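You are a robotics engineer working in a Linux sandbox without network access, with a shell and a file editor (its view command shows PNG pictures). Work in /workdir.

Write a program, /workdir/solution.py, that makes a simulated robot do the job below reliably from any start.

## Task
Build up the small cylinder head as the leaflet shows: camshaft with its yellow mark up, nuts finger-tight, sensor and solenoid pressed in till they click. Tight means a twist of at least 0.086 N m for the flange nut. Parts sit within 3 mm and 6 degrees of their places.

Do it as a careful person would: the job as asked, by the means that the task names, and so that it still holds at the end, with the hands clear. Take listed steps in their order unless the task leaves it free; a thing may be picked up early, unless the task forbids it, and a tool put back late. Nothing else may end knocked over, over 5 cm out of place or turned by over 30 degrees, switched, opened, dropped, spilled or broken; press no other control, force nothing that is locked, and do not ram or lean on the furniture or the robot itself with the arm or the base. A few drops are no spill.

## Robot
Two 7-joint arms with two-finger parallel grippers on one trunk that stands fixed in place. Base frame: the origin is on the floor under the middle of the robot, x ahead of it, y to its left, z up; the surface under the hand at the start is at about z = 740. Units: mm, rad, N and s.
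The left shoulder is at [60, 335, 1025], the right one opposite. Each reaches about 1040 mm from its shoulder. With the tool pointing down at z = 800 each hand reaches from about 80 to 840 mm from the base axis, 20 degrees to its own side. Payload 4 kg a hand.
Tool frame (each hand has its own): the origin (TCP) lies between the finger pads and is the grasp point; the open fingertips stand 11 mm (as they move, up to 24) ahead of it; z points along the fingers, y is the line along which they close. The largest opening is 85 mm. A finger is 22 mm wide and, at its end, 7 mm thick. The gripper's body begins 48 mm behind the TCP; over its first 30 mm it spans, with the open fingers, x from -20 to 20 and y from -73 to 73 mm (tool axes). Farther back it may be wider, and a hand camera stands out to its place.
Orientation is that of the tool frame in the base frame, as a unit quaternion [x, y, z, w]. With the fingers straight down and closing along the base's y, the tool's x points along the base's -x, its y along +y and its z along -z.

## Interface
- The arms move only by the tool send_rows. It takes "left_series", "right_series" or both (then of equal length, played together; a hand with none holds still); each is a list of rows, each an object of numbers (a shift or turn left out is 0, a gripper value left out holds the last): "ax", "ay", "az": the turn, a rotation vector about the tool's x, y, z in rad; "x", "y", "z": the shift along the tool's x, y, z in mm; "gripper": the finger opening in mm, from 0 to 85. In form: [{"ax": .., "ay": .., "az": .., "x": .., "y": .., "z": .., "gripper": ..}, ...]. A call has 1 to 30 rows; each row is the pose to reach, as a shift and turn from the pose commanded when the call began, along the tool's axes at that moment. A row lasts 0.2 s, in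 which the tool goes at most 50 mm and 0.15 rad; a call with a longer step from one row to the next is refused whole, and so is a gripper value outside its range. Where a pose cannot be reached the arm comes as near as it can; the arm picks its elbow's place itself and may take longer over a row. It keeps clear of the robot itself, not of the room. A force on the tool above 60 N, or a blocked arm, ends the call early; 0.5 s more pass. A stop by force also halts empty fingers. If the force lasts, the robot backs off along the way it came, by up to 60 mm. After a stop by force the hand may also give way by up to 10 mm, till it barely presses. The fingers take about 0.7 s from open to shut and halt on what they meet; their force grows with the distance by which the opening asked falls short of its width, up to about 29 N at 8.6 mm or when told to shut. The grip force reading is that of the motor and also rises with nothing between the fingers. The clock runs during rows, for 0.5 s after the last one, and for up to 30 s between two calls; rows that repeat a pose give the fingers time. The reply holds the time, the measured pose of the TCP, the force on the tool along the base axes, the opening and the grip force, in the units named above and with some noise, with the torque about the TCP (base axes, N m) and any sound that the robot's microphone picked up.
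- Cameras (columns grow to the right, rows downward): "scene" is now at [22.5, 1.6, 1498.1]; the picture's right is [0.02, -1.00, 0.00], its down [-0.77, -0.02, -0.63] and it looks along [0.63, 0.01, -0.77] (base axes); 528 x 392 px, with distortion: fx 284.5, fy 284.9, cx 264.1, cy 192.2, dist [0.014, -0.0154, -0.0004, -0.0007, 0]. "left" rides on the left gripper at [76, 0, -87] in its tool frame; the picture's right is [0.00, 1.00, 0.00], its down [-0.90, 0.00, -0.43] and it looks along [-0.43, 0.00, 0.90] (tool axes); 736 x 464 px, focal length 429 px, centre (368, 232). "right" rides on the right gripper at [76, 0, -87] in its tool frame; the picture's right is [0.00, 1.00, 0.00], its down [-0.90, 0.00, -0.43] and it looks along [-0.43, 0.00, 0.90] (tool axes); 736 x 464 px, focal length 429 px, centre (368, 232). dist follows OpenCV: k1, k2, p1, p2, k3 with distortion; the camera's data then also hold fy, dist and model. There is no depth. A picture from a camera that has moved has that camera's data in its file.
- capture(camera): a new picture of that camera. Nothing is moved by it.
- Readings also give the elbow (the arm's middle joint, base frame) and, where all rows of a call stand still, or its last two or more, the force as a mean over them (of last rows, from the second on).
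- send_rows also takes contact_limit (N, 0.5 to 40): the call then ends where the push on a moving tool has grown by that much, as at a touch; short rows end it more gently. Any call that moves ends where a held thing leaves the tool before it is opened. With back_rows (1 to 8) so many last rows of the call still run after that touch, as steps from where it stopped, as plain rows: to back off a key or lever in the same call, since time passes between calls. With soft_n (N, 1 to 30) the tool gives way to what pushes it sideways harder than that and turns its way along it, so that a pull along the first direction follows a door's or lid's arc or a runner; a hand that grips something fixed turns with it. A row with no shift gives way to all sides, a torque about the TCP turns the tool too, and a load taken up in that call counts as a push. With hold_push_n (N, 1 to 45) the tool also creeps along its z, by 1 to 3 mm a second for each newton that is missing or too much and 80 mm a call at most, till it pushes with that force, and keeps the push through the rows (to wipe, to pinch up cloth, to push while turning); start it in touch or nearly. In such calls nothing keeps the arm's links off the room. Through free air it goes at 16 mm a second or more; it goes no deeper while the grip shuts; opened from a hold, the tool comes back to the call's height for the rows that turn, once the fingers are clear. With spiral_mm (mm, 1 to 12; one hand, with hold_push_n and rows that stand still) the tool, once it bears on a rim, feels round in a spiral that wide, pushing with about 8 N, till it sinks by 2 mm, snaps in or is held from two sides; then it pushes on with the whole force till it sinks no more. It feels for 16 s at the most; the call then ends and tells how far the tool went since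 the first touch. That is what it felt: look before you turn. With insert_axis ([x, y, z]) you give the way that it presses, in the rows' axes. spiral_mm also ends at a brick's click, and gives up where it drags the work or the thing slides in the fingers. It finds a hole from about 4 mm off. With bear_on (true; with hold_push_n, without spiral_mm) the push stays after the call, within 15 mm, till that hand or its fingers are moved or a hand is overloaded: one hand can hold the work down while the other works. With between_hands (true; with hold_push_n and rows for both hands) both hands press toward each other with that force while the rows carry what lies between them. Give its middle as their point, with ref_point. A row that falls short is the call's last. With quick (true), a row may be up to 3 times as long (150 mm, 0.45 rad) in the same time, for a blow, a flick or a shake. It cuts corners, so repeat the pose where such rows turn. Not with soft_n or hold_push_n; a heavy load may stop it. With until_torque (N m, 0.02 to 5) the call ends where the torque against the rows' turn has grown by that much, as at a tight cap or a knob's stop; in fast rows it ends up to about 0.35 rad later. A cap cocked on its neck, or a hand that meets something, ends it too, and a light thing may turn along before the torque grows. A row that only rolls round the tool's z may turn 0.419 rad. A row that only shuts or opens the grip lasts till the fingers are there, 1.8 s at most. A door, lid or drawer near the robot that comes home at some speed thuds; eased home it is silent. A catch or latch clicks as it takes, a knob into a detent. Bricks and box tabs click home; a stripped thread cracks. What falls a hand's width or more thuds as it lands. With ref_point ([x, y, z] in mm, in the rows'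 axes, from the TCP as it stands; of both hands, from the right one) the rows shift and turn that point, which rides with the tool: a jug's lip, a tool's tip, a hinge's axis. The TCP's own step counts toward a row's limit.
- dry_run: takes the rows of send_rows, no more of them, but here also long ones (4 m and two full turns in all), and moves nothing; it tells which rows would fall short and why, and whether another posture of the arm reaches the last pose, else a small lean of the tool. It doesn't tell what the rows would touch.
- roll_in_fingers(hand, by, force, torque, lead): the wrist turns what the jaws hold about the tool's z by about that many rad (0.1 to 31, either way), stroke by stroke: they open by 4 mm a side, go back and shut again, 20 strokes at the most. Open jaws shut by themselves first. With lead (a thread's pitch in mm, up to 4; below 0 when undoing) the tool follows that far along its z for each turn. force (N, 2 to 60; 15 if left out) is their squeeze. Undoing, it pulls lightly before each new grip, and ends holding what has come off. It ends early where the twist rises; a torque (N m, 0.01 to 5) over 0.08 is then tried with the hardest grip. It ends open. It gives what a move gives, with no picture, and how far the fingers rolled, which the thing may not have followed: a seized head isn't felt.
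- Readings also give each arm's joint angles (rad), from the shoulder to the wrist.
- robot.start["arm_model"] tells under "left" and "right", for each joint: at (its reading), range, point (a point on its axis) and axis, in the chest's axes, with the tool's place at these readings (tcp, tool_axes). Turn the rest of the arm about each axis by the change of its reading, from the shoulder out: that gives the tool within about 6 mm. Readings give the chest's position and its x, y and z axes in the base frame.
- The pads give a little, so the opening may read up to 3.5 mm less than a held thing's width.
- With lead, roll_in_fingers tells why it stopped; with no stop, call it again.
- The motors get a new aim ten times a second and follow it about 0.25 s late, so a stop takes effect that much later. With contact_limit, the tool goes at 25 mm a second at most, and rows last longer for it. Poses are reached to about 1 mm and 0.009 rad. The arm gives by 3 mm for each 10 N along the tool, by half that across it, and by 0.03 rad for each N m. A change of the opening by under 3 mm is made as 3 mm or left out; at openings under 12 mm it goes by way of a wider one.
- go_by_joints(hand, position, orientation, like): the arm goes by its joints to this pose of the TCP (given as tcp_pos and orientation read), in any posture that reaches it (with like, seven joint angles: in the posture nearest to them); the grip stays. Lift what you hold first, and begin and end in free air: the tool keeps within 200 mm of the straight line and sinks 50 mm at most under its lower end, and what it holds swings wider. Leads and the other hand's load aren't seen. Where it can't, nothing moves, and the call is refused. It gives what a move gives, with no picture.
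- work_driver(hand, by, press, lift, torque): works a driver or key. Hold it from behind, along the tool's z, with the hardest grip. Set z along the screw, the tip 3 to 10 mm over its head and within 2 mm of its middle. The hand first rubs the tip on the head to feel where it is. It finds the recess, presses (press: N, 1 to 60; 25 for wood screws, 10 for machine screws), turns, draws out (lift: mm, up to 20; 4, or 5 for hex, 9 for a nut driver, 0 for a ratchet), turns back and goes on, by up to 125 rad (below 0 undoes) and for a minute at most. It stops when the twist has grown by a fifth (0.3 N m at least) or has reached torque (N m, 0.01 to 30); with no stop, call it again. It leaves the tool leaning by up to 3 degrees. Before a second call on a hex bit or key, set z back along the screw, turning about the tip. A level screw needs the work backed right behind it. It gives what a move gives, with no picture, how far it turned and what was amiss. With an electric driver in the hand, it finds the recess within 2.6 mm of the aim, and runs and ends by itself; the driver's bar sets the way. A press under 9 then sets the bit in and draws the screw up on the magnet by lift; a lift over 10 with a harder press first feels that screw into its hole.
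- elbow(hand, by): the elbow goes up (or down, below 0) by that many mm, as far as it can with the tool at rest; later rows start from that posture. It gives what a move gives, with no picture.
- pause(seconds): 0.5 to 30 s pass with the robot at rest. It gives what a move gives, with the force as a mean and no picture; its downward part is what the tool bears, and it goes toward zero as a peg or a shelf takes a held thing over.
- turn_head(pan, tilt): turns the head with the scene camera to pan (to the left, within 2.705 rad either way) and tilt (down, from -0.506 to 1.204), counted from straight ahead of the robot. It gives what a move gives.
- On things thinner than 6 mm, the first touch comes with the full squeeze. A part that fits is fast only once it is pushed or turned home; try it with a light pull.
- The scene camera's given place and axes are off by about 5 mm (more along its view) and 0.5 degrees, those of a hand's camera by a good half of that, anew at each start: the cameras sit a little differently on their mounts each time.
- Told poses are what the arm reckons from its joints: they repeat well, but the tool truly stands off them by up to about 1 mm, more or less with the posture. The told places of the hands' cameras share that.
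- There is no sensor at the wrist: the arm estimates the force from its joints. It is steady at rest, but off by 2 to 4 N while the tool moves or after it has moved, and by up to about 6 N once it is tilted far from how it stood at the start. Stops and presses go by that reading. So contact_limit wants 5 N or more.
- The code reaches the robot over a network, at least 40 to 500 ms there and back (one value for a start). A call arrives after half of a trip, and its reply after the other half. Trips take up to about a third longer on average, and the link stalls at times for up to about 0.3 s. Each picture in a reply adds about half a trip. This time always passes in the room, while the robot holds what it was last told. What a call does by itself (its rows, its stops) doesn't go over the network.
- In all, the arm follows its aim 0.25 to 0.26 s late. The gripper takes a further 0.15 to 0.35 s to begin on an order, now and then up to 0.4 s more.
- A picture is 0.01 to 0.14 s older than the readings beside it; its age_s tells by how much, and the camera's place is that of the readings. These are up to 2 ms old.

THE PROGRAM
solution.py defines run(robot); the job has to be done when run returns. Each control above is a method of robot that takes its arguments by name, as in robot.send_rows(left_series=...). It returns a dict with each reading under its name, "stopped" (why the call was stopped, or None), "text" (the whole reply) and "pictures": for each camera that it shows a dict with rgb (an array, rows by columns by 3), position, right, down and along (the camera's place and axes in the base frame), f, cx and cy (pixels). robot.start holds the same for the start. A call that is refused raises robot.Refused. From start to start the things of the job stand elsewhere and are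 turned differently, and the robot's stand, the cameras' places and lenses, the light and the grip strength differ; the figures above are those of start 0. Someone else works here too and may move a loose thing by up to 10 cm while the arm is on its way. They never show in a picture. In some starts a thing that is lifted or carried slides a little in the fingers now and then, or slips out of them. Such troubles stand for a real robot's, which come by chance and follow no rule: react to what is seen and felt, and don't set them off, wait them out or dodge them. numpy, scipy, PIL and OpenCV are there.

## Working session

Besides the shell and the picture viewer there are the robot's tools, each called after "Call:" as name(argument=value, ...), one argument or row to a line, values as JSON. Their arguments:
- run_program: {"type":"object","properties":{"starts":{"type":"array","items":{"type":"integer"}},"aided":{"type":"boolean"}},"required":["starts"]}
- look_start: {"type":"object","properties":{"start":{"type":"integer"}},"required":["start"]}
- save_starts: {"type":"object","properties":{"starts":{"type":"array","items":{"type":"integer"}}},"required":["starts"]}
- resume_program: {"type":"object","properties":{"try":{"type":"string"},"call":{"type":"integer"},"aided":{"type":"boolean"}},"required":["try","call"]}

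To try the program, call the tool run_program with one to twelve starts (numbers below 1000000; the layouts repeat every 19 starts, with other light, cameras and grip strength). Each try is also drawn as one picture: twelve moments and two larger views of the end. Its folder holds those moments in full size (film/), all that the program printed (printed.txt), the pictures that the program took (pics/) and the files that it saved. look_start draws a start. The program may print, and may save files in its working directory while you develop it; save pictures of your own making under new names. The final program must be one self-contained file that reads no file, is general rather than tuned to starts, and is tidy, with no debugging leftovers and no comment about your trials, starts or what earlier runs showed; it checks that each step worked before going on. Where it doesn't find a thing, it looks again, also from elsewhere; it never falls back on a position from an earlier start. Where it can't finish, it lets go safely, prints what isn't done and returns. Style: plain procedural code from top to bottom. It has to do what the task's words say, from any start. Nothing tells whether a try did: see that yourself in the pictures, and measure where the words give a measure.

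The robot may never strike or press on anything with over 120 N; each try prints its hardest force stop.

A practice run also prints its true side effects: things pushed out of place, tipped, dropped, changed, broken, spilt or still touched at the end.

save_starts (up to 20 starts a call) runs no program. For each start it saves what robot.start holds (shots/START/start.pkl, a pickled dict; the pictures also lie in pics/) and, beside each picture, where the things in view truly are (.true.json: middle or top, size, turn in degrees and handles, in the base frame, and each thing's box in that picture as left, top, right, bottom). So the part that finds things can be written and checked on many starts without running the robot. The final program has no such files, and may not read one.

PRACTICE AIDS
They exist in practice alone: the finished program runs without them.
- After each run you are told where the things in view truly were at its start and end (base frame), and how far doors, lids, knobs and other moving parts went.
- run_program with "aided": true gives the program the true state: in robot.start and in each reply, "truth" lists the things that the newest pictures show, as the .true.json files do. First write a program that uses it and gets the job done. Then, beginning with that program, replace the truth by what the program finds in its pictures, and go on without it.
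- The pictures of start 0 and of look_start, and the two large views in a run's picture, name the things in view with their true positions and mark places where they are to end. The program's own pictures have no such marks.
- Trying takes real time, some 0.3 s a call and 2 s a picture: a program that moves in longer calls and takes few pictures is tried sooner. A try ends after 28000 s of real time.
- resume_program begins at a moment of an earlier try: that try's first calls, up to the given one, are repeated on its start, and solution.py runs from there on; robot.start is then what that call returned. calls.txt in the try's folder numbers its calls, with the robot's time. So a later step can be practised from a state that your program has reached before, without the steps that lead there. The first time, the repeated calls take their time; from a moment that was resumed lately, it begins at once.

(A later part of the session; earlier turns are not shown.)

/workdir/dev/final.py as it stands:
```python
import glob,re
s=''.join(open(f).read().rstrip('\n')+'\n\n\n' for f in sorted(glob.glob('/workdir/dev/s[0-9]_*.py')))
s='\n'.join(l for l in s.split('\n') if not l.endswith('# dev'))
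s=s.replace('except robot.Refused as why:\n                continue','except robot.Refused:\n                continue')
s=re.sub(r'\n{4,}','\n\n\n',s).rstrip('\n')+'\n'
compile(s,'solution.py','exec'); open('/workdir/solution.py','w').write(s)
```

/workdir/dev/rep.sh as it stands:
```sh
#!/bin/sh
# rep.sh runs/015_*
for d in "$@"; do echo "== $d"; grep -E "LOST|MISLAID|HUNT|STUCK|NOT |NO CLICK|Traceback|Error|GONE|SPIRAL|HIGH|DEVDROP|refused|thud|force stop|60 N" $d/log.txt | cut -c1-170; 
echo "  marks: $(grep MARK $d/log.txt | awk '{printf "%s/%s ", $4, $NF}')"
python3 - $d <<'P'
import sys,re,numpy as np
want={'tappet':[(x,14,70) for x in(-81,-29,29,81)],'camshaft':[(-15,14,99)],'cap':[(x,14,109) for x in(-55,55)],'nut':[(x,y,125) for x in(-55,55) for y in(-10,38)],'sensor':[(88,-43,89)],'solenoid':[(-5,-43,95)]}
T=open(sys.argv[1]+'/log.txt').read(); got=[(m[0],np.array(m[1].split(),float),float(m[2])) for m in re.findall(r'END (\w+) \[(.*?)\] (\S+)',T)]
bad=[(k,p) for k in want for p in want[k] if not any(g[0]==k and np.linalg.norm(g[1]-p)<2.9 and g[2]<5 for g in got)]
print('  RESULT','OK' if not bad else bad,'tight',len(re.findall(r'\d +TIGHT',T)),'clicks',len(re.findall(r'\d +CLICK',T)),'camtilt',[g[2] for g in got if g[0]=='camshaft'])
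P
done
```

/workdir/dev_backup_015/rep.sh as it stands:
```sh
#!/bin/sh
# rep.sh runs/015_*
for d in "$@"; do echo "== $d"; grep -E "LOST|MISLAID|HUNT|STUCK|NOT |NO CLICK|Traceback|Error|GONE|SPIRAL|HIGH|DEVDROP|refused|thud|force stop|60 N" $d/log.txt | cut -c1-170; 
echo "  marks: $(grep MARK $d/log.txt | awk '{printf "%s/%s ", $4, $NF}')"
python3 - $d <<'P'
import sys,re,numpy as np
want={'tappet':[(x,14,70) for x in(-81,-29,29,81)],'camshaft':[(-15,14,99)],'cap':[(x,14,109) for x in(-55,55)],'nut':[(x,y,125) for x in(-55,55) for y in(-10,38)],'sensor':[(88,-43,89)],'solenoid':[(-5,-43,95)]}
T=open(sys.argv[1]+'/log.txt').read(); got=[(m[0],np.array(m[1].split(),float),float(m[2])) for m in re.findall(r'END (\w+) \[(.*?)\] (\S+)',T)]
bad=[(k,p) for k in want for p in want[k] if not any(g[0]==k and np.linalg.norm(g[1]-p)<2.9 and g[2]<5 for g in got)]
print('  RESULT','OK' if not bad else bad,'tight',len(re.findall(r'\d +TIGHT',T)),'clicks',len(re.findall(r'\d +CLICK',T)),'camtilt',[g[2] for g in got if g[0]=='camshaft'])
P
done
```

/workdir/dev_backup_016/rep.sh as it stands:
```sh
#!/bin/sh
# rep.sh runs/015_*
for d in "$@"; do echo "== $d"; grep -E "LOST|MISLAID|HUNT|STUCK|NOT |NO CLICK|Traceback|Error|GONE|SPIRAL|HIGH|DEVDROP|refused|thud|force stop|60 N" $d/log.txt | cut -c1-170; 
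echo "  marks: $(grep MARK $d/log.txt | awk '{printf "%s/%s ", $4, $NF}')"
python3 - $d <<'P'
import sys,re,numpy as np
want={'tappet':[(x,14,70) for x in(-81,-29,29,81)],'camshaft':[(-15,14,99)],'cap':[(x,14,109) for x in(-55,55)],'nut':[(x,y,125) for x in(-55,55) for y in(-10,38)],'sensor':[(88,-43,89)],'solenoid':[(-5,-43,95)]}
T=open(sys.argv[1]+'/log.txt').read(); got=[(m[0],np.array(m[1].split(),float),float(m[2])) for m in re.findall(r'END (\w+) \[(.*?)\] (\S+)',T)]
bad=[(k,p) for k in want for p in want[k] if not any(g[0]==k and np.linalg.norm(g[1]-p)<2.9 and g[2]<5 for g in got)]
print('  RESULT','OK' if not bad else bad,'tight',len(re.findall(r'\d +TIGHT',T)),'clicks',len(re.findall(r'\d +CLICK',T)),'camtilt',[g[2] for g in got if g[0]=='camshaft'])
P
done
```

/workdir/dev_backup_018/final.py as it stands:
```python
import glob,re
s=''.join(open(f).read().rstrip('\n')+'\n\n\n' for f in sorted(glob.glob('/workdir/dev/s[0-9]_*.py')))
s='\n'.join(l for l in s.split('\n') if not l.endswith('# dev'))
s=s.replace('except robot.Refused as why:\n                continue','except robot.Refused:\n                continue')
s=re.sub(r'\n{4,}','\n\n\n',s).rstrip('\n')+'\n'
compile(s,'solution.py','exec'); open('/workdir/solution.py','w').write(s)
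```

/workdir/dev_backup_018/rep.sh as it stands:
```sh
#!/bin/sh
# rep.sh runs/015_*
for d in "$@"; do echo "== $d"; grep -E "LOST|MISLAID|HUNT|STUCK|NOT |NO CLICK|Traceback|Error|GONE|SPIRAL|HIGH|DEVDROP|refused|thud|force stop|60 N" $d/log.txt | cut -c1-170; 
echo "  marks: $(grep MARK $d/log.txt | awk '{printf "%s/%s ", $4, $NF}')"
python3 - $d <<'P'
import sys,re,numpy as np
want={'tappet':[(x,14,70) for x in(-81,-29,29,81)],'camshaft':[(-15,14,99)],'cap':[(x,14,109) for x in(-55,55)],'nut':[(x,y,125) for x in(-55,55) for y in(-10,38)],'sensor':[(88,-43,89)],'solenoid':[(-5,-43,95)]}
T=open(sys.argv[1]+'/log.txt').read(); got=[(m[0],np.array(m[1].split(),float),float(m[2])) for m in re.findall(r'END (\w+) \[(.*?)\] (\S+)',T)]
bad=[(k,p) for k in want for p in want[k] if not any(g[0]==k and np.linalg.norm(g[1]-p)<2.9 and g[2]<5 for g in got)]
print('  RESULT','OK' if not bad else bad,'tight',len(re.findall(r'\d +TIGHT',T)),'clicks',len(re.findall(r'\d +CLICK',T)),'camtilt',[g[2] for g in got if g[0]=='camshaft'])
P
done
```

Call:
run_program(
  starts=[153,154,155,156,157,158,159,160,161,162,163,164],
  aided=true,
)

```text
start 153: the program ran to its end; ended at 1851 s after 639 calls; force stops 0; side effects: none; picture: runs/020_start153/film.png
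truly, at the start (base frame, mm): small cylinder head middle [508.0, 156.0, 804.0], turned 158.0 degrees; bucket tappet middle [594.0, -18.0, 752.0], turned -108.0 degrees; bucket tappet middle [756.0, -287.0, 752.0], turned -49.0 degrees; bucket tappet middle [523.0, -101.0, 752.0], turned 60.0 degrees; bucket tappet middle [507.0, -45.0, 752.0], turned -15.0 degrees; short camshaft middle [543.0, 437.0, 785.0], turned -81.0 degrees; camshaft bearing cap middle [462.0, 347.0, 750.0], turned 149.0 degrees; camshaft bearing cap middle [332.0, 381.0, 750.0], turned -24.0 degrees; flange nut middle [703.0, 159.0, 746.0], turned -119.0 degrees; flange nut middle [477.0, -350.0, 746.0], turned 168.0 degrees; flange nut middle [827.0, -141.0, 746.0], turned -46.0 degrees; flange nut middle [632.0, -306.0, 746.0], turned -56.0 degrees; cam sensor middle [756.0, -20.0, 752.0], turned -92.0 degrees; oil solenoid middle [411.0, -51.0, 752.0], turned 123.0 degrees; sensor stand middle [682.0, -109.0, 755.0], turned -76.0 degrees
truly, at the end (base frame, mm): small cylinder head middle [508.0, 156.0, 804.0], turned 158.0 degrees; bucket tappet middle [428.0, 173.0, 810.0], turned -117.0 degrees; bucket tappet middle [476.0, 154.0, 810.0], turned 142.0 degrees; bucket tappet middle [530.0, 132.0, 810.0], turned -82.0 degrees; short camshaft middle [517.0, 137.0, 839.0], turned 158.0 degrees; camshaft bearing cap middle [554.0, 122.0, 849.0], turned 158.0 degrees; camshaft bearing cap middle [452.0, 163.0, 849.0], turned -22.0 degrees; flange nut middle [563.0, 144.0, 865.0], turned -124.0 degrees; flange nut middle [545.0, 100.0, 865.0], turned 161.0 degrees; flange nut middle [461.0, 186.0, 865.0], turned -35.0 degrees; flange nut middle [443.0, 141.0, 865.0], turned -64.0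 degrees; cam sensor middle [443.0, 228.0, 829.0], turned 171.0 degrees; oil solenoid middle [529.0, 194.0, 835.0], turned 65.0 degrees; camshaft rest middle [545.0, 422.0, 763.0], turned -81.0 degrees
The cylinder head is built up.

start 154: the program ran to its end; ended at 2770 s after 1042 calls; force stops 0; side effects: none; picture: runs/020_start154/film.png
truly, at the start (base frame, mm): small cylinder head middle [488.0, -51.0, 804.0], turned -1.0 degrees; bucket tappet middle [425.0, 173.0, 752.0], turned -100.0 degrees; bucket tappet middle [466.0, -364.0, 752.0], turned 19.0 degrees; bucket tappet middle [693.0, -231.0, 752.0], turned -156.0 degrees; bucket tappet middle [401.0, -399.0, 752.0], turned 25.0 degrees; short camshaft middle [562.0, 348.0, 785.0], turned -103.0 degrees; camshaft bearing cap middle [348.0, 342.0, 750.0], turned 19.0 degrees; camshaft bearing cap middle [479.0, 107.0, 750.0], turned -54.0 degrees; flange nut middle [547.0, -487.0, 746.0], turned 31.0 degrees; flange nut middle [534.0, -317.0, 746.0], turned -147.0 degrees; flange nut middle [737.0, -313.0, 746.0], turned 5.0 degrees; flange nut middle [566.0, -229.0, 746.0], turned -143.0 degrees; cam sensor middle [683.0, -150.0, 752.0], turned 59.0 degrees; oil solenoid middle [483.0, -251.0, 752.0], turned 141.0 degrees; sensor stand middle [621.0, -248.0, 755.0], turned -85.0 degrees; camshaft rest middle [559.0, 333.0, 763.0], turned -103.0 degrees
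truly, at the end (base frame, mm): small cylinder head middle [488.0, -51.0, 804.0], turned -1.0 degrees; bucket tappet middle [518.0, -37.0, 810.0], turned -115.0 degrees; bucket tappet middle [408.0, -36.0, 810.0], turned -27.0 degrees; bucket tappet middle [570.0, -38.0, 810.0], turned 157.0 degrees; bucket tappet middle [460.0, -37.0, 810.0], turned -80.0 degrees; short camshaft middle [474.0, -37.0, 839.0], turned -1.0 degrees; camshaft bearing cap middle [543.0, -37.0, 849.0], turned 0.0 degrees; camshaft bearing cap middle [434.0, -37.0, 849.0], turned -1.0 degrees; flange nut middle [434.0, -13.0, 865.0], turned -101.0 degrees; flange nut middle [543.0, -62.0, 865.0], turned -162.0 degrees; flange nut middle [433.0, -61.0, 865.0], turned 2.0 degrees; flange nut middle [544.0, -14.0, 865.0], turned -162.0 degrees; cam sensor middle [576.0, -95.0, 829.0], turned -34.0 degrees; oil solenoid middle [483.0, -94.0, 835.0], turned -49.0 degrees; camshaft rest middle [559.0, 333.0, 763.0], turned -102.0 degrees
A cap has slipped out of the fingers.
A nut has slipped out of the fingers.
A nut has slipped out of the fingers.
A nut has slipped out of the fingers.
A sensor has slipped out of the fingers.
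A sensor has slipped out of the fingers.
The cylinder head is built up.

start 155: the program ran to its end; ended at 1798 s after 619 calls; force stops 0; side effects: none; picture: runs/020_start155/film.png
truly, at the start (base frame, mm): small cylinder head middle [511.0, 130.0, 804.0], turned -93.0 degrees; bucket tappet middle [334.0, -19.0, 752.0], turned -114.0 degrees; bucket tappet middle [302.0, -75.0, 752.0], turned -149.0 degrees; bucket tappet middle [368.0, -171.0, 752.0], turned 88.0 degrees; bucket tappet middle [390.0, 92.0, 752.0], turned 103.0 degrees; short camshaft middle [528.0, 388.0, 785.0], turned -61.0 degrees; camshaft bearing cap middle [308.0, 285.0, 750.0], turned 138.0 degrees; camshaft bearing cap middle [411.0, 179.0, 750.0], turned 1.0 degrees; flange nut middle [508.0, -56.0, 746.0], turned 105.0 degrees; flange nut middle [618.0, 36.0, 746.0], turned 128.0 degrees; flange nut middle [598.0, -77.0, 746.0], turned -4.0 degrees; flange nut middle [462.0, -120.0, 746.0], turned 104.0 degrees; cam sensor middle [559.0, -293.0, 752.0], turned 52.0 degrees; oil solenoid middle [385.0, -76.0, 752.0], turned 79.0 degrees; camshaft rest middle [535.0, 375.0, 763.0], turned -61.0 degrees; sensor stand middle [540.0, -148.0, 755.0], turned -90.0 degrees
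truly, at the end (base frame, mm): small cylinder head middle [511.0, 130.0, 804.0], turned -93.0 degrees; bucket tappet middle [527.0, 158.0, 810.0], turned -176.0 degrees; bucket tappet middle [523.0, 100.0, 810.0], turned 134.0 degrees; bucket tappet middle [521.0, 48.0, 810.0], turned 161.0 degrees; bucket tappet middle [529.0, 210.0, 810.0], turned 41.0 degrees; short camshaft middle [526.0, 145.0, 839.0], turned -93.0 degrees; camshaft bearing cap middle [522.0, 74.0, 849.0], turned 87.0 degrees; camshaft bearing cap middle [528.0, 184.0, 849.0], turned 87.0 degrees; flange nut middle [504.0, 185.0, 865.0], turned 93.0 degrees; flange nut middle [552.0, 183.0, 865.0], turned 121.0 degrees; flange nut middle [498.0, 75.0, 865.0], turned -13.0 degrees; flange nut middle [546.0, 73.0, 865.0], turned 77.0 degrees; cam sensor middle [464.0, 44.0, 829.0], turned -178.0 degrees; oil solenoid middle [468.0, 137.0, 835.0], turned -100.0 degrees; camshaft rest middle [535.0, 375.0, 763.0], turned -61.0 degrees
The cylinder head is built up.

start 156: the program ran to its end; ended at 2028 s after 628 calls; force stops 0; side effects: none; picture: runs/020_start156/film.png
truly, at the start (base frame, mm): small cylinder head middle [524.0, 81.0, 804.0], turned -94.0 degrees; bucket tappet middle [381.0, 203.0, 752.0], turned 59.0 degrees; bucket tappet middle [288.0, -319.0, 752.0], turned -157.0 degrees; bucket tappet middle [539.0, -112.0, 752.0], turned -13.0 degrees; bucket tappet middle [363.0, -133.0, 752.0], turned 59.0 degrees; short camshaft middle [532.0, 337.0, 785.0], turned -96.0 degrees; camshaft bearing cap middle [451.0, 273.0, 750.0], turned -12.0 degrees; camshaft bearing cap middle [372.0, 69.0, 750.0], turned -127.0 degrees; flange nut middle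 [414.0, -449.0, 746.0], turned -48.0 degrees; flange nut middle [516.0, -302.0, 746.0], turned -143.0 degrees; flange nut middle [601.0, -98.0, 746.0], turned -165.0 degrees; flange nut middle [374.0, -26.0, 746.0], turned 101.0 degrees; cam sensor middle [637.0, -297.0, 752.0], turned -141.0 degrees; oil solenoid middle [442.0, -203.0, 752.0], turned -122.0 degrees; sensor stand middle [532.0, -215.0, 755.0], turned -99.0 degrees; camshaft rest middle [530.0, 323.0, 763.0], turned -96.0 degrees
truly, at the end (base frame, mm): small cylinder head middle [525.0, 80.0, 804.0], turned -94.0 degrees; bucket tappet middle [545.0, 159.0, 810.0], turned 132.0 degrees; bucket tappet middle [541.0, 107.0, 810.0], turned -70.0 degrees; bucket tappet middle [537.0, 50.0, 810.0], turned 74.0 degrees; bucket tappet middle [534.0, -2.0, 810.0], turned 148.0 degrees; short camshaft middle [540.0, 94.0, 839.0], turned -94.0 degrees; camshaft bearing cap middle [543.0, 134.0, 849.0], turned -94.0 degrees; camshaft bearing cap middle [536.0, 24.0, 849.0], turned -94.0 degrees; flange nut middle [559.0, 22.0, 865.0], turned -60.0 degrees; flange nut middle [567.0, 132.0, 865.0], turned -149.0 degrees; flange nut middle [511.0, 25.0, 865.0], turned 179.0 degrees; flange nut middle [519.0, 135.0, 865.0], turned 89.0 degrees; cam sensor middle [476.0, -5.0, 829.0], turned -150.0 degrees; oil solenoid middle [483.0, 88.0, 835.0], turned 171.0 degrees; camshaft rest middle [529.0, 323.0, 763.0], turned -96.0 degrees
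The cylinder head is built up.

start 157: the program ran to its end; ended at 1736 s after 602 calls; force stops 0; side effects: none; picture: runs/020_start157/film.png
truly, at the start (base frame, mm): small cylinder head middle [542.0, 146.0, 804.0], turned -110.0 degrees; bucket tappet middle [458.0, -189.0, 752.0], turned 170.0 degrees; bucket tappet middle [359.0, -17.0, 752.0], turned 79.0 degrees; bucket tappet middle [298.0, -297.0, 752.0], turned 124.0 degrees; bucket tappet middle [418.0, -57.0, 752.0], turned 132.0 degrees; short camshaft middle [578.0, 416.0, 785.0], turned -88.0 degrees; camshaft bearing cap middle [347.0, 177.0, 750.0], turned 131.0 degrees; camshaft bearing cap middle [384.0, 413.0, 750.0], turned 129.0 degrees; flange nut middle [562.0, -84.0, 746.0], turned -107.0 degrees; flange nut middle [406.0, 183.0, 746.0], turned -162.0 degrees; flange nut middle [390.0, -304.0, 746.0], turned -121.0 degrees; flange nut middle [423.0, -5.0, 746.0], turned -97.0 degrees; cam sensor middle [395.0, -139.0, 752.0], turned 58.0 degrees; oil solenoid middle [326.0, -215.0, 752.0], turned 65.0 degrees; sensor stand middle [530.0, -168.0, 755.0], turned -94.0 degrees; camshaft rest middle [579.0, 401.0, 763.0], turned -88.0 degrees
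truly, at the end (base frame, mm): small cylinder head middle [542.0, 146.0, 804.0], turned -110.0 degrees; bucket tappet middle [545.0, 114.0, 810.0], turned -165.0 degrees; bucket tappet middle [565.0, 169.0, 810.0], turned -173.0 degrees; short camshaft middle [560.0, 155.0, 839.0], turned -110.0 degrees; camshaft bearing cap middle [574.0, 193.0, 849.0], turned 70.0 degrees; camshaft bearing cap middle [536.0, 89.0, 849.0], turned 70.0 degrees; flange nut middle [514.0, 98.0, 865.0], turned -136.0 degrees; flange nut middle [552.0, 201.0, 865.0], turned -166.0 degrees; flange nut middle [559.0, 81.0, 865.0], turned -136.0 degrees; flange nut middle [597.0, 185.0, 865.0], turned -108.0 degrees; cam sensor middle [471.0, 79.0, 829.0], turned -146.0 degrees; oil solenoid middle [504.0, 166.0, 835.0], turned -159.0 degrees; camshaft rest middle [578.0, 401.0, 763.0], turned -88.0 degrees
The cylinder head is built up.

start 158: the program ran to its end; ended at 1908 s after 665 calls; force stops 0; side effects: none; picture: runs/020_start158/film.png
truly, at the start (base frame, mm): small cylinder head middle [495.0, 105.0, 804.0], turned 96.0 degrees; bucket tappet middle [376.0, 202.0, 752.0], turned 92.0 degrees; bucket tappet middle [444.0, -269.0, 752.0], turned 164.0 degrees; bucket tappet middle [469.0, -436.0, 752.0], turned -163.0 degrees; bucket tappet middle [469.0, -199.0, 752.0], turned -51.0 degrees; short camshaft middle [511.0, 417.0, 785.0], turned -82.0 degrees; camshaft bearing cap middle [391.0, 290.0, 750.0], turned 123.0 degrees; camshaft bearing cap middle [369.0, 454.0, 750.0], turned -61.0 degrees; flange nut middle [586.0, 218.0, 746.0], turned 69.0 degrees; flange nut middle [390.0, -296.0, 746.0], turned 72.0 degrees; flange nut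 middle [369.0, 6.0, 746.0], turned -172.0 degrees; flange nut middle [446.0, -129.0, 746.0], turned 55.0 degrees; cam sensor middle [359.0, 120.0, 752.0], turned 15.0 degrees; oil solenoid middle [696.0, -302.0, 752.0], turned -62.0 degrees; sensor stand middle [601.0, -214.0, 755.0], turned -117.0 degrees; camshaft rest middle [513.0, 402.0, 763.0], turned -82.0 degrees
truly, at the end (base frame, mm): small cylinder head middle [495.0, 105.0, 804.0], turned 96.0 degrees; bucket tappet middle [472.0, 184.0, 810.0], turned 126.0 degrees; bucket tappet middle [491.0, 23.0, 810.0], turned -144.0 degrees; bucket tappet middle [478.0, 132.0, 810.0], turned 20.0 degrees; bucket tappet middle [485.0, 74.0, 810.0], turned 107.0 degrees; short camshaft middle [483.0, 88.0, 839.0], turned 96.0 degrees; camshaft bearing cap middle [475.0, 158.0, 849.0], turned -83.0 degrees; camshaft bearing cap middle [488.0, 49.0, 849.0], turned -83.0 degrees; flange nut middle [452.0, 155.0, 865.0], turned 54.0 degrees; flange nut middle [464.0, 46.0, 865.0], turned 69.0 degrees; flange nut middle [512.0, 51.0, 865.0], turned 175.0 degrees; flange nut middle [499.0, 160.0, 865.0], turned 55.0 degrees; cam sensor middle [528.0, 197.0, 829.0], turned 63.0 degrees; oil solenoid middle [539.0, 104.0, 835.0], turned 78.0 degrees; camshaft rest middle [512.0, 402.0, 763.0], turned -82.0 degrees
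The cylinder head is built up.

start 159: the program ran to its end; ended at 1926 s after 681 calls; force stops 0; side effects: none; picture: runs/020_start159/film.png
truly, at the start (base frame, mm): small cylinder head middle [569.0, 74.0, 804.0], turned -117.0 degrees; bucket tappet middle [498.0, -135.0, 752.0], turned 104.0 degrees; bucket tappet middle [439.0, 109.0, 752.0], turned 11.0 degrees; bucket tappet middle [685.0, -286.0, 752.0], turned -149.0 degrees; bucket tappet middle [425.0, -149.0, 752.0], turned -88.0 degrees; short camshaft middle [757.0, 350.0, 785.0], turned -91.0 degrees; camshaft bearing cap middle [520.0, 360.0, 750.0], turned 165.0 degrees; camshaft bearing cap middle [616.0, 346.0, 750.0], turned 148.0 degrees; flange nut middle [362.0, -78.0, 746.0], turned 57.0 degrees; flange nut middle [421.0, -236.0, 746.0], turned -103.0 degrees; flange nut middle [529.0, -353.0, 746.0], turned 15.0 degrees; flange nut middle [689.0, -110.0, 746.0], turned -106.0 degrees; cam sensor middle [472.0, -320.0, 752.0], turned -167.0 degrees; oil solenoid middle [715.0, 24.0, 752.0], turned -11.0 degrees; sensor stand middle [600.0, -194.0, 755.0], turned -103.0 degrees
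truly, at the end (base frame, mm): small cylinder head middle [570.0, 74.0, 804.0], turned -117.0 degrees; bucket tappet middle [595.0, 93.0, 810.0], turned -55.0 degrees; short camshaft middle [589.0, 81.0, 839.0], turned -117.0 degrees; camshaft bearing cap middle [607.0, 117.0, 849.0], turned -117.0 degrees; camshaft bearing cap middle [558.0, 19.0, 849.0], turned 63.0 degrees; flange nut middle [536.0, 29.0, 865.0], turned 52.0 degrees; flange nut middle [586.0, 127.0, 865.0], turned -114.0 degrees; flange nut middle [578.0, 8.0, 865.0], turned 7.0 degrees; flange nut middle [628.0, 105.0, 865.0], turned 51.0 degrees; cam sensor middle [491.0, 15.0, 829.0], turned -166.0 degrees; oil solenoid middle [534.0, 98.0, 835.0], turned 150.0 degrees
A nut has slipped out of the fingers.
The cylinder head is built up.

start 160: the program ran to its end; ended at 2018 s after 710 calls; force stops 0; side effects: none; picture: runs/020_start160/film.png
truly, at the start (base frame, mm): small cylinder head middle [628.0, 49.0, 804.0], turned 111.0 degrees; bucket tappet middle [517.0, -77.0, 752.0], turned -89.0 degrees; bucket tappet middle [735.0, -88.0, 752.0], turned 16.0 degrees; bucket tappet middle [695.0, -376.0, 752.0], turned 170.0 degrees; bucket tappet middle [628.0, -183.0, 752.0], turned -174.0 degrees; short camshaft middle [582.0, 309.0, 785.0], turned -76.0 degrees; camshaft bearing cap middle [484.0, 407.0, 750.0], turned 177.0 degrees; camshaft bearing cap middle [431.0, 124.0, 750.0], turned -53.0 degrees; flange nut middle [618.0, -128.0, 746.0], turned -158.0 degrees; flange nut middle [574.0, -149.0, 746.0], turned 102.0 degrees; flange nut middle [535.0, -161.0, 746.0], turned -147.0 degrees; flange nut middle [688.0, -258.0, 746.0], turned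 -34.0 degrees; cam sensor middle [843.0, -220.0, 752.0], turned -59.0 degrees; oil solenoid middle [694.0, -475.0, 752.0], turned -165.0 degrees; sensor stand middle [762.0, -239.0, 755.0], turned -76.0 degrees; camshaft rest middle [585.0, 294.0, 763.0], turned -76.0 degrees
truly, at the end (base frame, mm): small cylinder head middle [628.0, 49.0, 804.0], turned 111.0 degrees; bucket tappet middle [605.0, 71.0, 810.0], turned -143.0 degrees; bucket tappet middle [586.0, 119.0, 810.0], turned 49.0 degrees; bucket tappet middle [626.0, 17.0, 810.0], turned -108.0 degrees; short camshaft middle [621.0, 29.0, 839.0], turned 111.0 degrees; camshaft bearing cap middle [596.0, 94.0, 849.0], turned 111.0 degrees; camshaft bearing cap middle [635.0, -8.0, 849.0], turned -69.0 degrees; flange nut middle [657.0, 1.0, 865.0], turned -171.0 degrees; flange nut middle [613.0, -16.0, 865.0], turned 86.0 degrees; flange nut middle [618.0, 104.0, 865.0], turned -171.0 degrees; flange nut middle [573.0, 86.0, 865.0], turned -51.0 degrees; cam sensor middle [637.0, 146.0, 829.0], turned 99.0 degrees; oil solenoid middle [670.0, 59.0, 835.0], turned -63.0 degrees
A cap has slipped out of the fingers.
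A solenoid has slipped out of the fingers.
The cylinder head is built up.

start 161: the program ran to its end; ended at 2253 s after 783 calls; force stops 0; side effects: none; picture: runs/020_start161/film.png
truly, at the start (base frame, mm): small cylinder head middle [502.0, 241.0, 804.0], turned 99.0 degrees; bucket tappet middle [534.0, 4.0, 752.0], turned -175.0 degrees; bucket tappet middle [810.0, -8.0, 752.0], turned 71.0 degrees; bucket tappet middle [787.0, -256.0, 752.0], turned -2.0 degrees; bucket tappet middle [681.0, -222.0, 752.0], turned -133.0 degrees; short camshaft middle [647.0, 341.0, 785.0], turned -90.0 degrees; camshaft bearing cap middle [698.0, 195.0, 750.0], turned 129.0 degrees; camshaft bearing cap middle [454.0, 400.0, 750.0], turned -74.0 degrees; flange nut middle [650.0, 132.0, 746.0], turned 68.0 degrees; flange nut middle [606.0, 23.0, 746.0], turned 155.0 degrees; flange nut middle [554.0, -91.0, 746.0], turned 79.0 degrees; flange nut middle [493.0, -95.0, 746.0], turned -157.0 degrees; cam sensor middle [544.0, -223.0, 752.0], turned 122.0 degrees; oil solenoid middle [574.0, -135.0, 752.0], turned 105.0 degrees; camshaft rest middle [647.0, 326.0, 763.0], turned -90.0 degrees; sensor stand middle [738.0, -126.0, 755.0], turned -75.0 degrees
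truly, at the end (base frame, mm): small cylinder head middle [503.0, 241.0, 804.0], turned 99.0 degrees; bucket tappet middle [502.0, 159.0, 810.0], turned -106.0 degrees; bucket tappet middle [494.0, 210.0, 810.0], turned -13.0 degrees; short camshaft middle [491.0, 223.0, 839.0], turned 99.0 degrees; camshaft bearing cap middle [480.0, 293.0, 849.0], turned 99.0 degrees; camshaft bearing cap middle [498.0, 184.0, 849.0], turned -81.0 degrees; flange nut middle [456.0, 289.0, 865.0], turned 58.0 degrees; flange nut middle [522.0, 188.0, 865.0], turned 149.0 degrees; flange nut middle [474.0, 180.0, 865.0], turned 72.0 degrees; flange nut middle [504.0, 297.0, 865.0], turned -167.0 degrees; cam sensor middle [531.0, 335.0, 829.0], turned 59.0 degrees; oil solenoid middle [546.0, 243.0, 835.0], turned -40.0 degrees
The cylinder head is built up.

start 162: the program ran to its end; ended at 1903 s after 647 calls; force stops 0; side effects: none; picture: runs/020_start162/film.png
truly, at the start (base frame, mm): small cylinder head middle [556.0, 127.0, 804.0], turned 177.0 degrees; bucket tappet middle [544.0, -166.0, 752.0], turned 127.0 degrees; bucket tappet middle [791.0, -140.0, 752.0], turned 169.0 degrees; bucket tappet middle [702.0, -126.0, 752.0], turned -9.0 degrees; bucket tappet middle [453.0, -86.0, 752.0], turned 150.0 degrees; short camshaft middle [605.0, 454.0, 785.0], turned -82.0 degrees; camshaft bearing cap middle [561.0, 255.0, 750.0], turned 90.0 degrees; camshaft bearing cap middle [467.0, 376.0, 750.0], turned -175.0 degrees; flange nut middle [553.0, -258.0, 746.0], turned 47.0 degrees; flange nut middle [504.0, 1.0, 746.0], turned 129.0 degrees; flange nut middle [374.0, -200.0, 746.0], turned 52.0 degrees; flange nut middle [357.0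, -97.0, 746.0], turned -171.0 degrees; cam sensor middle [418.0, -277.0, 752.0], turned -160.0 degrees; oil solenoid middle [573.0, -91.0, 752.0], turned -148.0 degrees; sensor stand middle [618.0, -156.0, 755.0], turned -90.0 degrees
truly, at the end (base frame, mm): small cylinder head middle [557.0, 126.0, 804.0], turned 178.0 degrees; bucket tappet middle [475.0, 114.0, 810.0], turned -72.0 degrees; short camshaft middle [571.0, 111.0, 839.0], turned 178.0 degrees; camshaft bearing cap middle [501.0, 113.0, 849.0], turned 178.0 degrees; camshaft bearing cap middle [611.0, 110.0, 849.0], turned 178.0 degrees; flange nut middle [502.0, 137.0, 865.0], turned 31.0 degrees; flange nut middle [612.0, 134.0, 865.0], turned 122.0 degrees; flange nut middle [501.0, 89.0, 865.0], turned 44.0 degrees; flange nut middle [610.0, 86.0, 865.0], turned -179.0 degrees; cam sensor middle [470.0, 171.0, 829.0], turned 22.0 degrees; oil solenoid middle [563.0, 169.0, 835.0], turned 70.0 degrees; camshaft rest middle [607.0, 439.0, 763.0], turned -81.0 degrees
The cylinder head is built up.

start 163: the program ran to its end; ended at 2864 s after 916 calls; force stops 0; side effects: none; picture: runs/020_start163/film.png
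truly, at the start (base frame, mm): small cylinder head middle [495.0, -17.0, 804.0], turned -80.0 degrees; bucket tappet middle [353.0, 184.0, 752.0], turned 160.0 degrees; bucket tappet middle [536.0, -350.0, 752.0], turned -90.0 degrees; bucket tappet middle [625.0, -262.0, 752.0], turned 31.0 degrees; bucket tappet middle [464.0, -407.0, 752.0], turned -46.0 degrees; short camshaft middle [405.0, 339.0, 785.0], turned -119.0 degrees; camshaft bearing cap middle [356.0, 51.0, 750.0], turned 29.0 degrees; camshaft bearing cap middle [586.0, 157.0, 750.0], turned 96.0 degrees; flange nut middle [487.0, -306.0, 746.0], turned 155.0 degrees; flange nut middle [405.0, -337.0, 746.0], turned 47.0 degrees; flange nut middle [431.0, -266.0, 746.0], turned -147.0 degrees; flange nut middle [586.0, -422.0, 746.0], turned 77.0 degrees; cam sensor middle [304.0, -100.0, 752.0], turned 110.0 degrees; oil solenoid middle [511.0, -514.0, 752.0], turned -24.0 degrees; sensor stand middle [560.0, -243.0, 755.0], turned -86.0 degrees; camshaft rest middle [398.0, 326.0, 763.0], turned -119.0 degrees
truly, at the end (base frame, mm): small cylinder head middle [495.0, -16.0, 804.0], turned -80.0 degrees; bucket tappet middle [495.0, 66.0, 810.0], turned 61.0 degrees; bucket tappet middle [504.0, 15.0, 810.0], turned -36.0 degrees; bucket tappet middle [514.0, -42.0, 810.0], turned -5.0 degrees; short camshaft middle [506.0, 1.0, 839.0], turned -80.0 degrees; camshaft bearing cap middle [500.0, 40.0, 849.0], turned -80.0 degrees; camshaft bearing cap middle [518.0, -68.0, 849.0], turned 100.0 degrees; flange nut middle [476.0, 36.0, 865.0], turned 147.0 degrees; flange nut middle [542.0, -64.0, 865.0], turned 43.0 degrees; flange nut middle [523.0, 44.0, 865.0], turned 58.0 degrees;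 cam sensor middle [468.0, -110.0, 829.0], turned -147.0 degrees; oil solenoid middle [452.0, -19.0, 835.0], turned -91.0 degrees; camshaft rest middle [397.0, 327.0, 763.0], turned -119.0 degrees
A tappet has slipped out of the fingers.
A cap has slipped out of the fingers.
A cap has slipped out of the fingers.
A cap has slipped out of the fingers.
The cylinder head is built up.

start 164: the program ran to its end; ended at 2135 s after 682 calls; force stops 0; side effects: none; picture: runs/020_start164/film.png
truly, at the start (base frame, mm): small cylinder head middle [613.0, 90.0, 804.0], turned 80.0 degrees; bucket tappet middle [481.0, -166.0, 752.0], turned -120.0 degrees; bucket tappet middle [364.0, -88.0, 752.0], turned 116.0 degrees; bucket tappet middle [595.0, -300.0, 752.0], turned -115.0 degrees; bucket tappet middle [449.0, -83.0, 752.0], turned -11.0 degrees; short camshaft middle [721.0, 417.0, 785.0], turned -103.0 degrees; camshaft bearing cap middle [685.0, 255.0, 750.0], turned -106.0 degrees; camshaft bearing cap middle [537.0, 406.0, 750.0], turned 13.0 degrees; flange nut middle [648.0, -80.0, 746.0], turned 92.0 degrees; flange nut middle [527.0, 171.0, 746.0], turned 170.0 degrees; flange nut middle [420.0, -182.0, 746.0], turned 109.0 degrees; flange nut middle [332.0, -241.0, 746.0], turned -3.0 degrees; cam sensor middle [399.0, 17.0, 752.0], turned 124.0 degrees; oil solenoid middle [490.0, 114.0, 752.0], turned 53.0 degrees; sensor stand middle [577.0, -156.0, 755.0], turned -104.0 degrees; leaflet middle [862.0, -37.0, 849.0], turned -105.0 degrees
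truly, at the end (base frame, mm): small cylinder head middle [613.0, 90.0, 804.0], turned 80.0 degrees; bucket tappet middle [585.0, 13.0, 810.0], turned 138.0 degrees; bucket tappet middle [594.0, 64.0, 810.0], turned -142.0 degrees; bucket tappet middle [605.0, 121.0, 810.0], turned -98.0 degrees; short camshaft middle [597.0, 77.0, 839.0], turned 80.0 degrees; camshaft bearing cap middle [590.0, 38.0, 849.0], turned -100.0 degrees; camshaft bearing cap middle [609.0, 146.0, 849.0], turned 80.0 degrees; flange nut middle [633.0, 142.0, 865.0], turned 83.0 degrees; flange nut middle [586.0, 151.0, 865.0], turned 158.0 degrees; flange nut middle [566.0, 42.0, 865.0], turned 99.0 degrees; flange nut middle [613.0, 34.0, 865.0], turned -22.0 degrees; cam sensor middle [671.0, 169.0, 829.0], turned 69.0 degrees; oil solenoid middle [655.0, 77.0, 835.0], turned -156.0 degrees
The cylinder head is built up.
```

```bash
cd /workdir/dev; python3 final.py; cd /workdir; dev/rep.sh runs/020_* | cut -c1-190
```

```text
== runs/020_start153
1330.0 MISLAID nut [520.26 -9.94 746.05]
1390.3    HUNT nut [518.83 -10.11 746] 21 4 -> [518.78 -10.06 747.53] [-0 -0 1] 0.72 true [519 -10 746] tilt 0
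  marks: -1.21/0 -1.21/0 -1.37/0 -1.27/1 -1.79/1 -0.38/1 0.04/1 -0.5/0 -0.4/0 -0.47/0 
  RESULT [('tappet', (81, 14, 70))] tight 4 clicks 2 camtilt [0.0]
== runs/020_start154
 115.9 NOT TAKEN
 276.8 GONE tappet [693.15 -231.28 752.14]
 465.4 LOST cap p=[478.4 107 799.8] F=[-0.7 -1.3 0.2] T=[0.2 -0.1 -0.03] gap=52.0 gf=2.2 j7=0.101
 466.2 MISLAID cap [478.06 107.16 787.84]
 466.2 NOT TAKEN
 528.2    HUNT cap [477.57 108.09 749.86] 21 4 -> [477.84 107.87 749.8] [0 0 1] 0.84 true [478 108 750] tilt 0
 698.3 NOT PLACED
 702.5 LOST nut p=[503.5 58.1 801.8] F=[-0.9 0.3 1] T=[-0.05 -0.08 0.04] gap=0.0 gf=29.1 j7=0.147
 703.3 MISLAID nut [504.02 58.71 781.25]
 759.0    HUNT nut [454.26 53.18 746] 21 4 -> [455.72 52.54 748.27] [-0.99 0.1 -0.04] 0.5 true [456 53 747] tilt 90
 798.1 LOST nut p=[448.9 61.5 791] F=[-0.1 -1.1 -1.3] T=[0.11 -0.12 0.02] gap=0.0 gf=29.2 j7=-1.873
 798.9 MISLAID nut [455.23 52.56 768.45]
 798.9 NOT TAKEN
 863.3    HUNT nut [453.67 50.56 745.99] 21 4 -> [454.65 49.91 747.7] [-0.55 0.82 -0.18] 0.47 true [455 50 748] tilt 101
 910.8 NOT TAKEN
 910.8 MISLAID nut [454.65 49.91 747.7]
 966.8    HUNT nut [463 52.83 745.98] 21 4 -> [462.68 52.1 748.65] [-0.64 0.77 0.03] 0.42 true [463 52 747] tilt 90
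1022.0 MISLAID nut [550.07 100.36 750.27]
1086.4    HUNT nut [548.93 101.3 746.01] 21 4 -> [548.32 100.65 747.68] [-0 0 1] 0.61 true [549 101 746] tilt 0
1848.0 LOST nut p=[676.5 -282.4 801.1] F=[-0.8 0.7 1.2] T=[-0.02 -0.04 0.02] gap=0.0 gf=29.3 j7=-1.672
1848.8 MISLAID nut [676.31 -281.58 779.88]
1891.6    HUNT nut [711.22 -296.38 745.98] 21 4 -> [711.27 -296.17 746] [-0 -0 1] 0.67 true [711 -296 746] tilt 0
2410.7 LOST sensor p=[631.5 7.7 843.5] F=[-0.3 1.5 0.6] T=[-0.12 -0.01 0.01] gap=0.0 gf=27.7 j7=-1.511
2411.5 MISLAID sensor [645.52 3.45 817.32]
2468.1    HUNT sensor [594.33 35.38 752.33] 21 4 -> [594.51 35.34 752.34] [-1 0.06 -0.04] 0.5 true [595 35 752] tilt 93
2568.0 LOST sensor p=[639.2 -0.6 824.7] F=[-0.8 1.4 0.2] T=[0 -0.03 0.08] gap=0.0 gf=29.2 j7=-1.152
2568.8 MISLAID sensor [650.35 -1.85 798.56]
2613.4    HUNT sensor [647.5 12.53 752.29] 21 4 -> [647.45 12.65 752.32] [-0.95 0.32 -0.04] 0.53 true [647 13 752] tilt 93
  marks: -1.8/2 -0.17/0 0.38/0 0.34/0 0.26/0 -0.13/0 -0.11/0 -0.42/1 -0.19/1 -0.63/1 
  RESULT OK tight 4 clicks 2 camtilt [1.0]
== runs/020_start155
  marks: 0.76/0 0.43/0 0.51/0 0.22/1 -0.1/1 -0.65/1 -2.24/3 -0.13/1 -0.36/1 -0.55/1 
  RESULT OK tight 4 clicks 2 camtilt [1.0]
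== runs/020_start156
 138.4 NOT TAKEN
 269.8 GONE tappet [381.03 203.5 751.99]
  marks: 0.99/0 1.06/0 1.03/0 -1.02/2 -1.92/2 0.07/1 -0.37/1 -0.63/1 -0.78/2 -0.99/2 
  RESULT OK tight 4 clicks 2 camtilt [2.0]
== runs/020_start157
  marks: 1.54/1 1.41/1 1.39/1 1.6/1 1.91/1 0.77/0 0.95/0 0.83/0 0.87/0 0.91/0 
  RESULT OK tight 4 clicks 2 camtilt [0.0]
== runs/020_start158
 174.4 NOT TAKEN
 280.9    SPIRAL proud tappet 0.45
 350.7 GONE tappet [375.98 202.01 752.1]
 427.7    SPIRAL proud tappet -0.25
  marks: -0.92/0 -0.94/0 -0.92/0 -0.92/0 -1.5/0 -1.74/1 -0.09/1 0.18/1 0.06/1 0.37/1 
  RESULT OK tight 4 clicks 2 camtilt [1.0]
== runs/020_start159
 184.0    SPIRAL proud tappet -0.3
1298.1 LOST nut p=[436.5 -30.7 804.5] F=[1.2 1.5 -0.5] T=[-0.19 0.34 -0.02] gap=0.0 gf=33.0 j7=1.911
1298.9 MISLAID nut [436.88 -30.18 783.32]
1360.1    HUNT nut [430.97 -52.87 745.97] 21 4 -> [430.52 -53.06 748.39] [-0.97 0.23 -0.02] 0.57 true [431 -53 747] tilt 90
1425.7 MISLAID nut [429.71 80.82 749.89]
1473.2    HUNT nut [428.66 84.44 745.98] 21 4 -> [428.72 84.33 746] [0 -0 1] 0.63 true [429 84 746] tilt 0
  marks: 7.41/7 -0.2/1 -0.12/1 -0.07/1 0.07/1 0.02/1 -0.28/1 -0.33/1 -0.34/1 -0.35/1 
  RESULT OK tight 4 clicks 2 camtilt [1.0]
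== runs/020_start160
 414.8 LOST cap p=[489.1 308 797.7] F=[-0.3 2.1 -0.3] T=[-0.4 -0.14 -0.01] gap=28.3 gf=2.0 j7=-0.19
 415.6 MISLAID cap [488.45 308.45 784.1]
 457.4    HUNT cap [497.72 349.51 749.78] 21 4 -> [497.52 349.91 749.8] [-0 0 1] 0.82 true [498 350 750] tilt 0
1848.7 LOST solenoid p=[540 -107.5 801.1] F=[0.2 -0.6 1] T=[-0.02 0.08 -0.07] gap=0.0 gf=26.6 j7=-0.59
1849.5 MISLAID solenoid [535.76 -106.1 785.84]
1889.2    HUNT solenoid [558.06 -145.5 752.18] 21 4 -> [558.41 -141.98 752.14] [-0.95 0.32 -0.04] 0.5 true [558 -142 752] tilt 92
1964.3    SPIRAL proud solenoid 1.08
  marks: -1.74/1 -0.42/1 -0.25/1 -0.53/1 0.65/2 0.75/2 0.97/2 2.21/3 0.65/2 0.9/2 1.26/2 
  RESULT OK tight 4 clicks 2 camtilt [2.0]
== runs/020_start161
 261.4    HIGH CARRY
 265.8    refused True 0 it found no way there; nothing moved
 265.8    refused True 110 it found no way there; nothing moved
 265.8    refused True 200 it found no way there; nothing moved
 265.8    refused False 0 it found no way there; nothing moved
 283.2 MISLAID tappet [469.69 50.54 751.79]
 332.9    HUNT tappet [470.3 49.82 752.02] 21 4 -> [470.1 50.46 752] [-0 0 1] 0.57 true [470 51 752] tilt 0
 431.9 NOT TAKEN
 441.3 GONE tappet [787.2 -254.99 752.01]
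 496.2 MISLAID tappet [529.1 -9.74 752.04]
 536.8    HUNT tappet [529.12 -9.63 751.96] 21 4 -> [528.87 -9.74 752] [-0 0 1] 0.63 true [529 -10 752] tilt 0
  marks: -1.4/1 -1.32/1 -1.35/1 -3.74/3 -0.72/0 -1.23/1 -2.62/2 -1.26/0 -3.32/3 -0.95/0 -1.13/0 -1.06/0 
  RESULT OK tight 4 clicks 2 camtilt [0.0]
== runs/020_start162
 236.7 NOT TAKEN
 243.6 GONE tappet [701.96 -125.12 752.09]
 352.5    SPIRAL proud tappet 1.13
  marks: -0.46/0 -1.06/0 -0.79/0 -1.25/1 2.53/3 0.7/1 1.54/2 1.4/2 1.52/2 1.7/2 
  RESULT OK tight 4 clicks 2 camtilt [2.0]
== runs/020_start163
 276.1 LOST tappet p=[352 184.5 808.6] F=[1.1 -0.3 -1.4] T=[0.07 0.19 -0.12] gap=0.0 gf=31.9 j7=1.449
 277.3 MISLAID tappet [351.66 184.41 781.37]
 277.3 NOT TAKEN
 330.8    HUNT tappet [383.22 162.24 752] 21 4 -> [382.47 162.65 755.17] [0.39 -0.92 0.02] 0.42 true [383 163 755] tilt 90
 406.3 MISLAID tappet [539.67 250.27 756.51]
 460.3    HUNT tappet [534.88 250.02 752] 21 4 -> [535.46 250.25 752] [-0 -0 1] 0.59 true [536 250 752] tilt 0
 821.3 LOST cap p=[593.8 43.4 852.2] F=[0.1 0.4 -1.9] T=[-0.16 0.14 0.09] gap=55.2 gf=0.1 j7=0.744
 822.5 MISLAID cap [593.6 43.4 838.44]
 894.0    HUNT cap [567.64 48.82 749.8] 21 4 -> [566.52 48.32 749.48] [0.99 0.11 -0.01] 0.67 true [567 48 749] tilt 90
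 960.5 LOST cap p=[582.9 50.3 781.4] F=[1.7 2.2 -0.4] T=[-0.32 0.46 0.08] gap=0.0 gf=31.5 j7=-0.625
 961.7 MISLAID cap [570.36 48.68 764.48]
 961.7 NOT TAKEN
1034.4    HUNT cap [564.12 70.33 749.8] 21 4 -> [563.27 70.23 749.26] [0.96 0.27 0] 0.73 true [564 70 749] tilt 90
1100.3 LOST cap p=[580 73 781.1] F=[1.6 0.6 3.9] T=[-0.12 0.3 0.08] gap=4.1 gf=2.3 j7=-0.754
1101.4 MISLAID cap [566.79 69.49 763.52]
1101.4 NOT TAKEN
1174.6    HUNT cap [557.14 91.17 749.79] 21 4 -> [556.29 91.01 749.22] [0.94 0.34 0.01] 0.71 true [557 91 749] tilt 90
1257.0 MISLAID cap [519.14 280.68 752.77]
1315.0    HUNT cap [515.89 279.19 749.77] 21 4 -> [515.74 279.49 749.8] [0 -0 1] 0.83 true [516 279 750] tilt 0
2751.2    refused True 0 it found no way there; nothing moved
2751.2    refused True 110 it found no way there; nothing moved
2751.2    refused True 200 it found no way there; nothing moved
  marks: 6/5 1.21/0 0.98/0 0.85/0 4.76/4 1.44/1 1.91/1 1.73/1 2.19/1 1.34/1 1.85/1 1.19/0 1.02/0 0.94/0 
  RESULT OK tight 4 clicks 2 camtilt [0.0]
== runs/020_start164
 130.1 NOT TAKEN
 339.7    refused True 0 it found no way there; nothing moved
1514.0 MISLAID nut [480.19 259.79 745.91]
1570.3    HUNT nut [479.7 259.82 745.99] 21 4 -> [479.62 259.6 746] [-0 -0 1] 0.6 true [480 260 746] tilt 0
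  marks: -1.69/1 -1.79/1 -0.38/1 -0.37/1 -0.25/1 -0.3/1 0.23/1 1.18/2 1.38/3 1.54/3 
  RESULT OK tight 4 clicks 2 camtilt [3.0]
```

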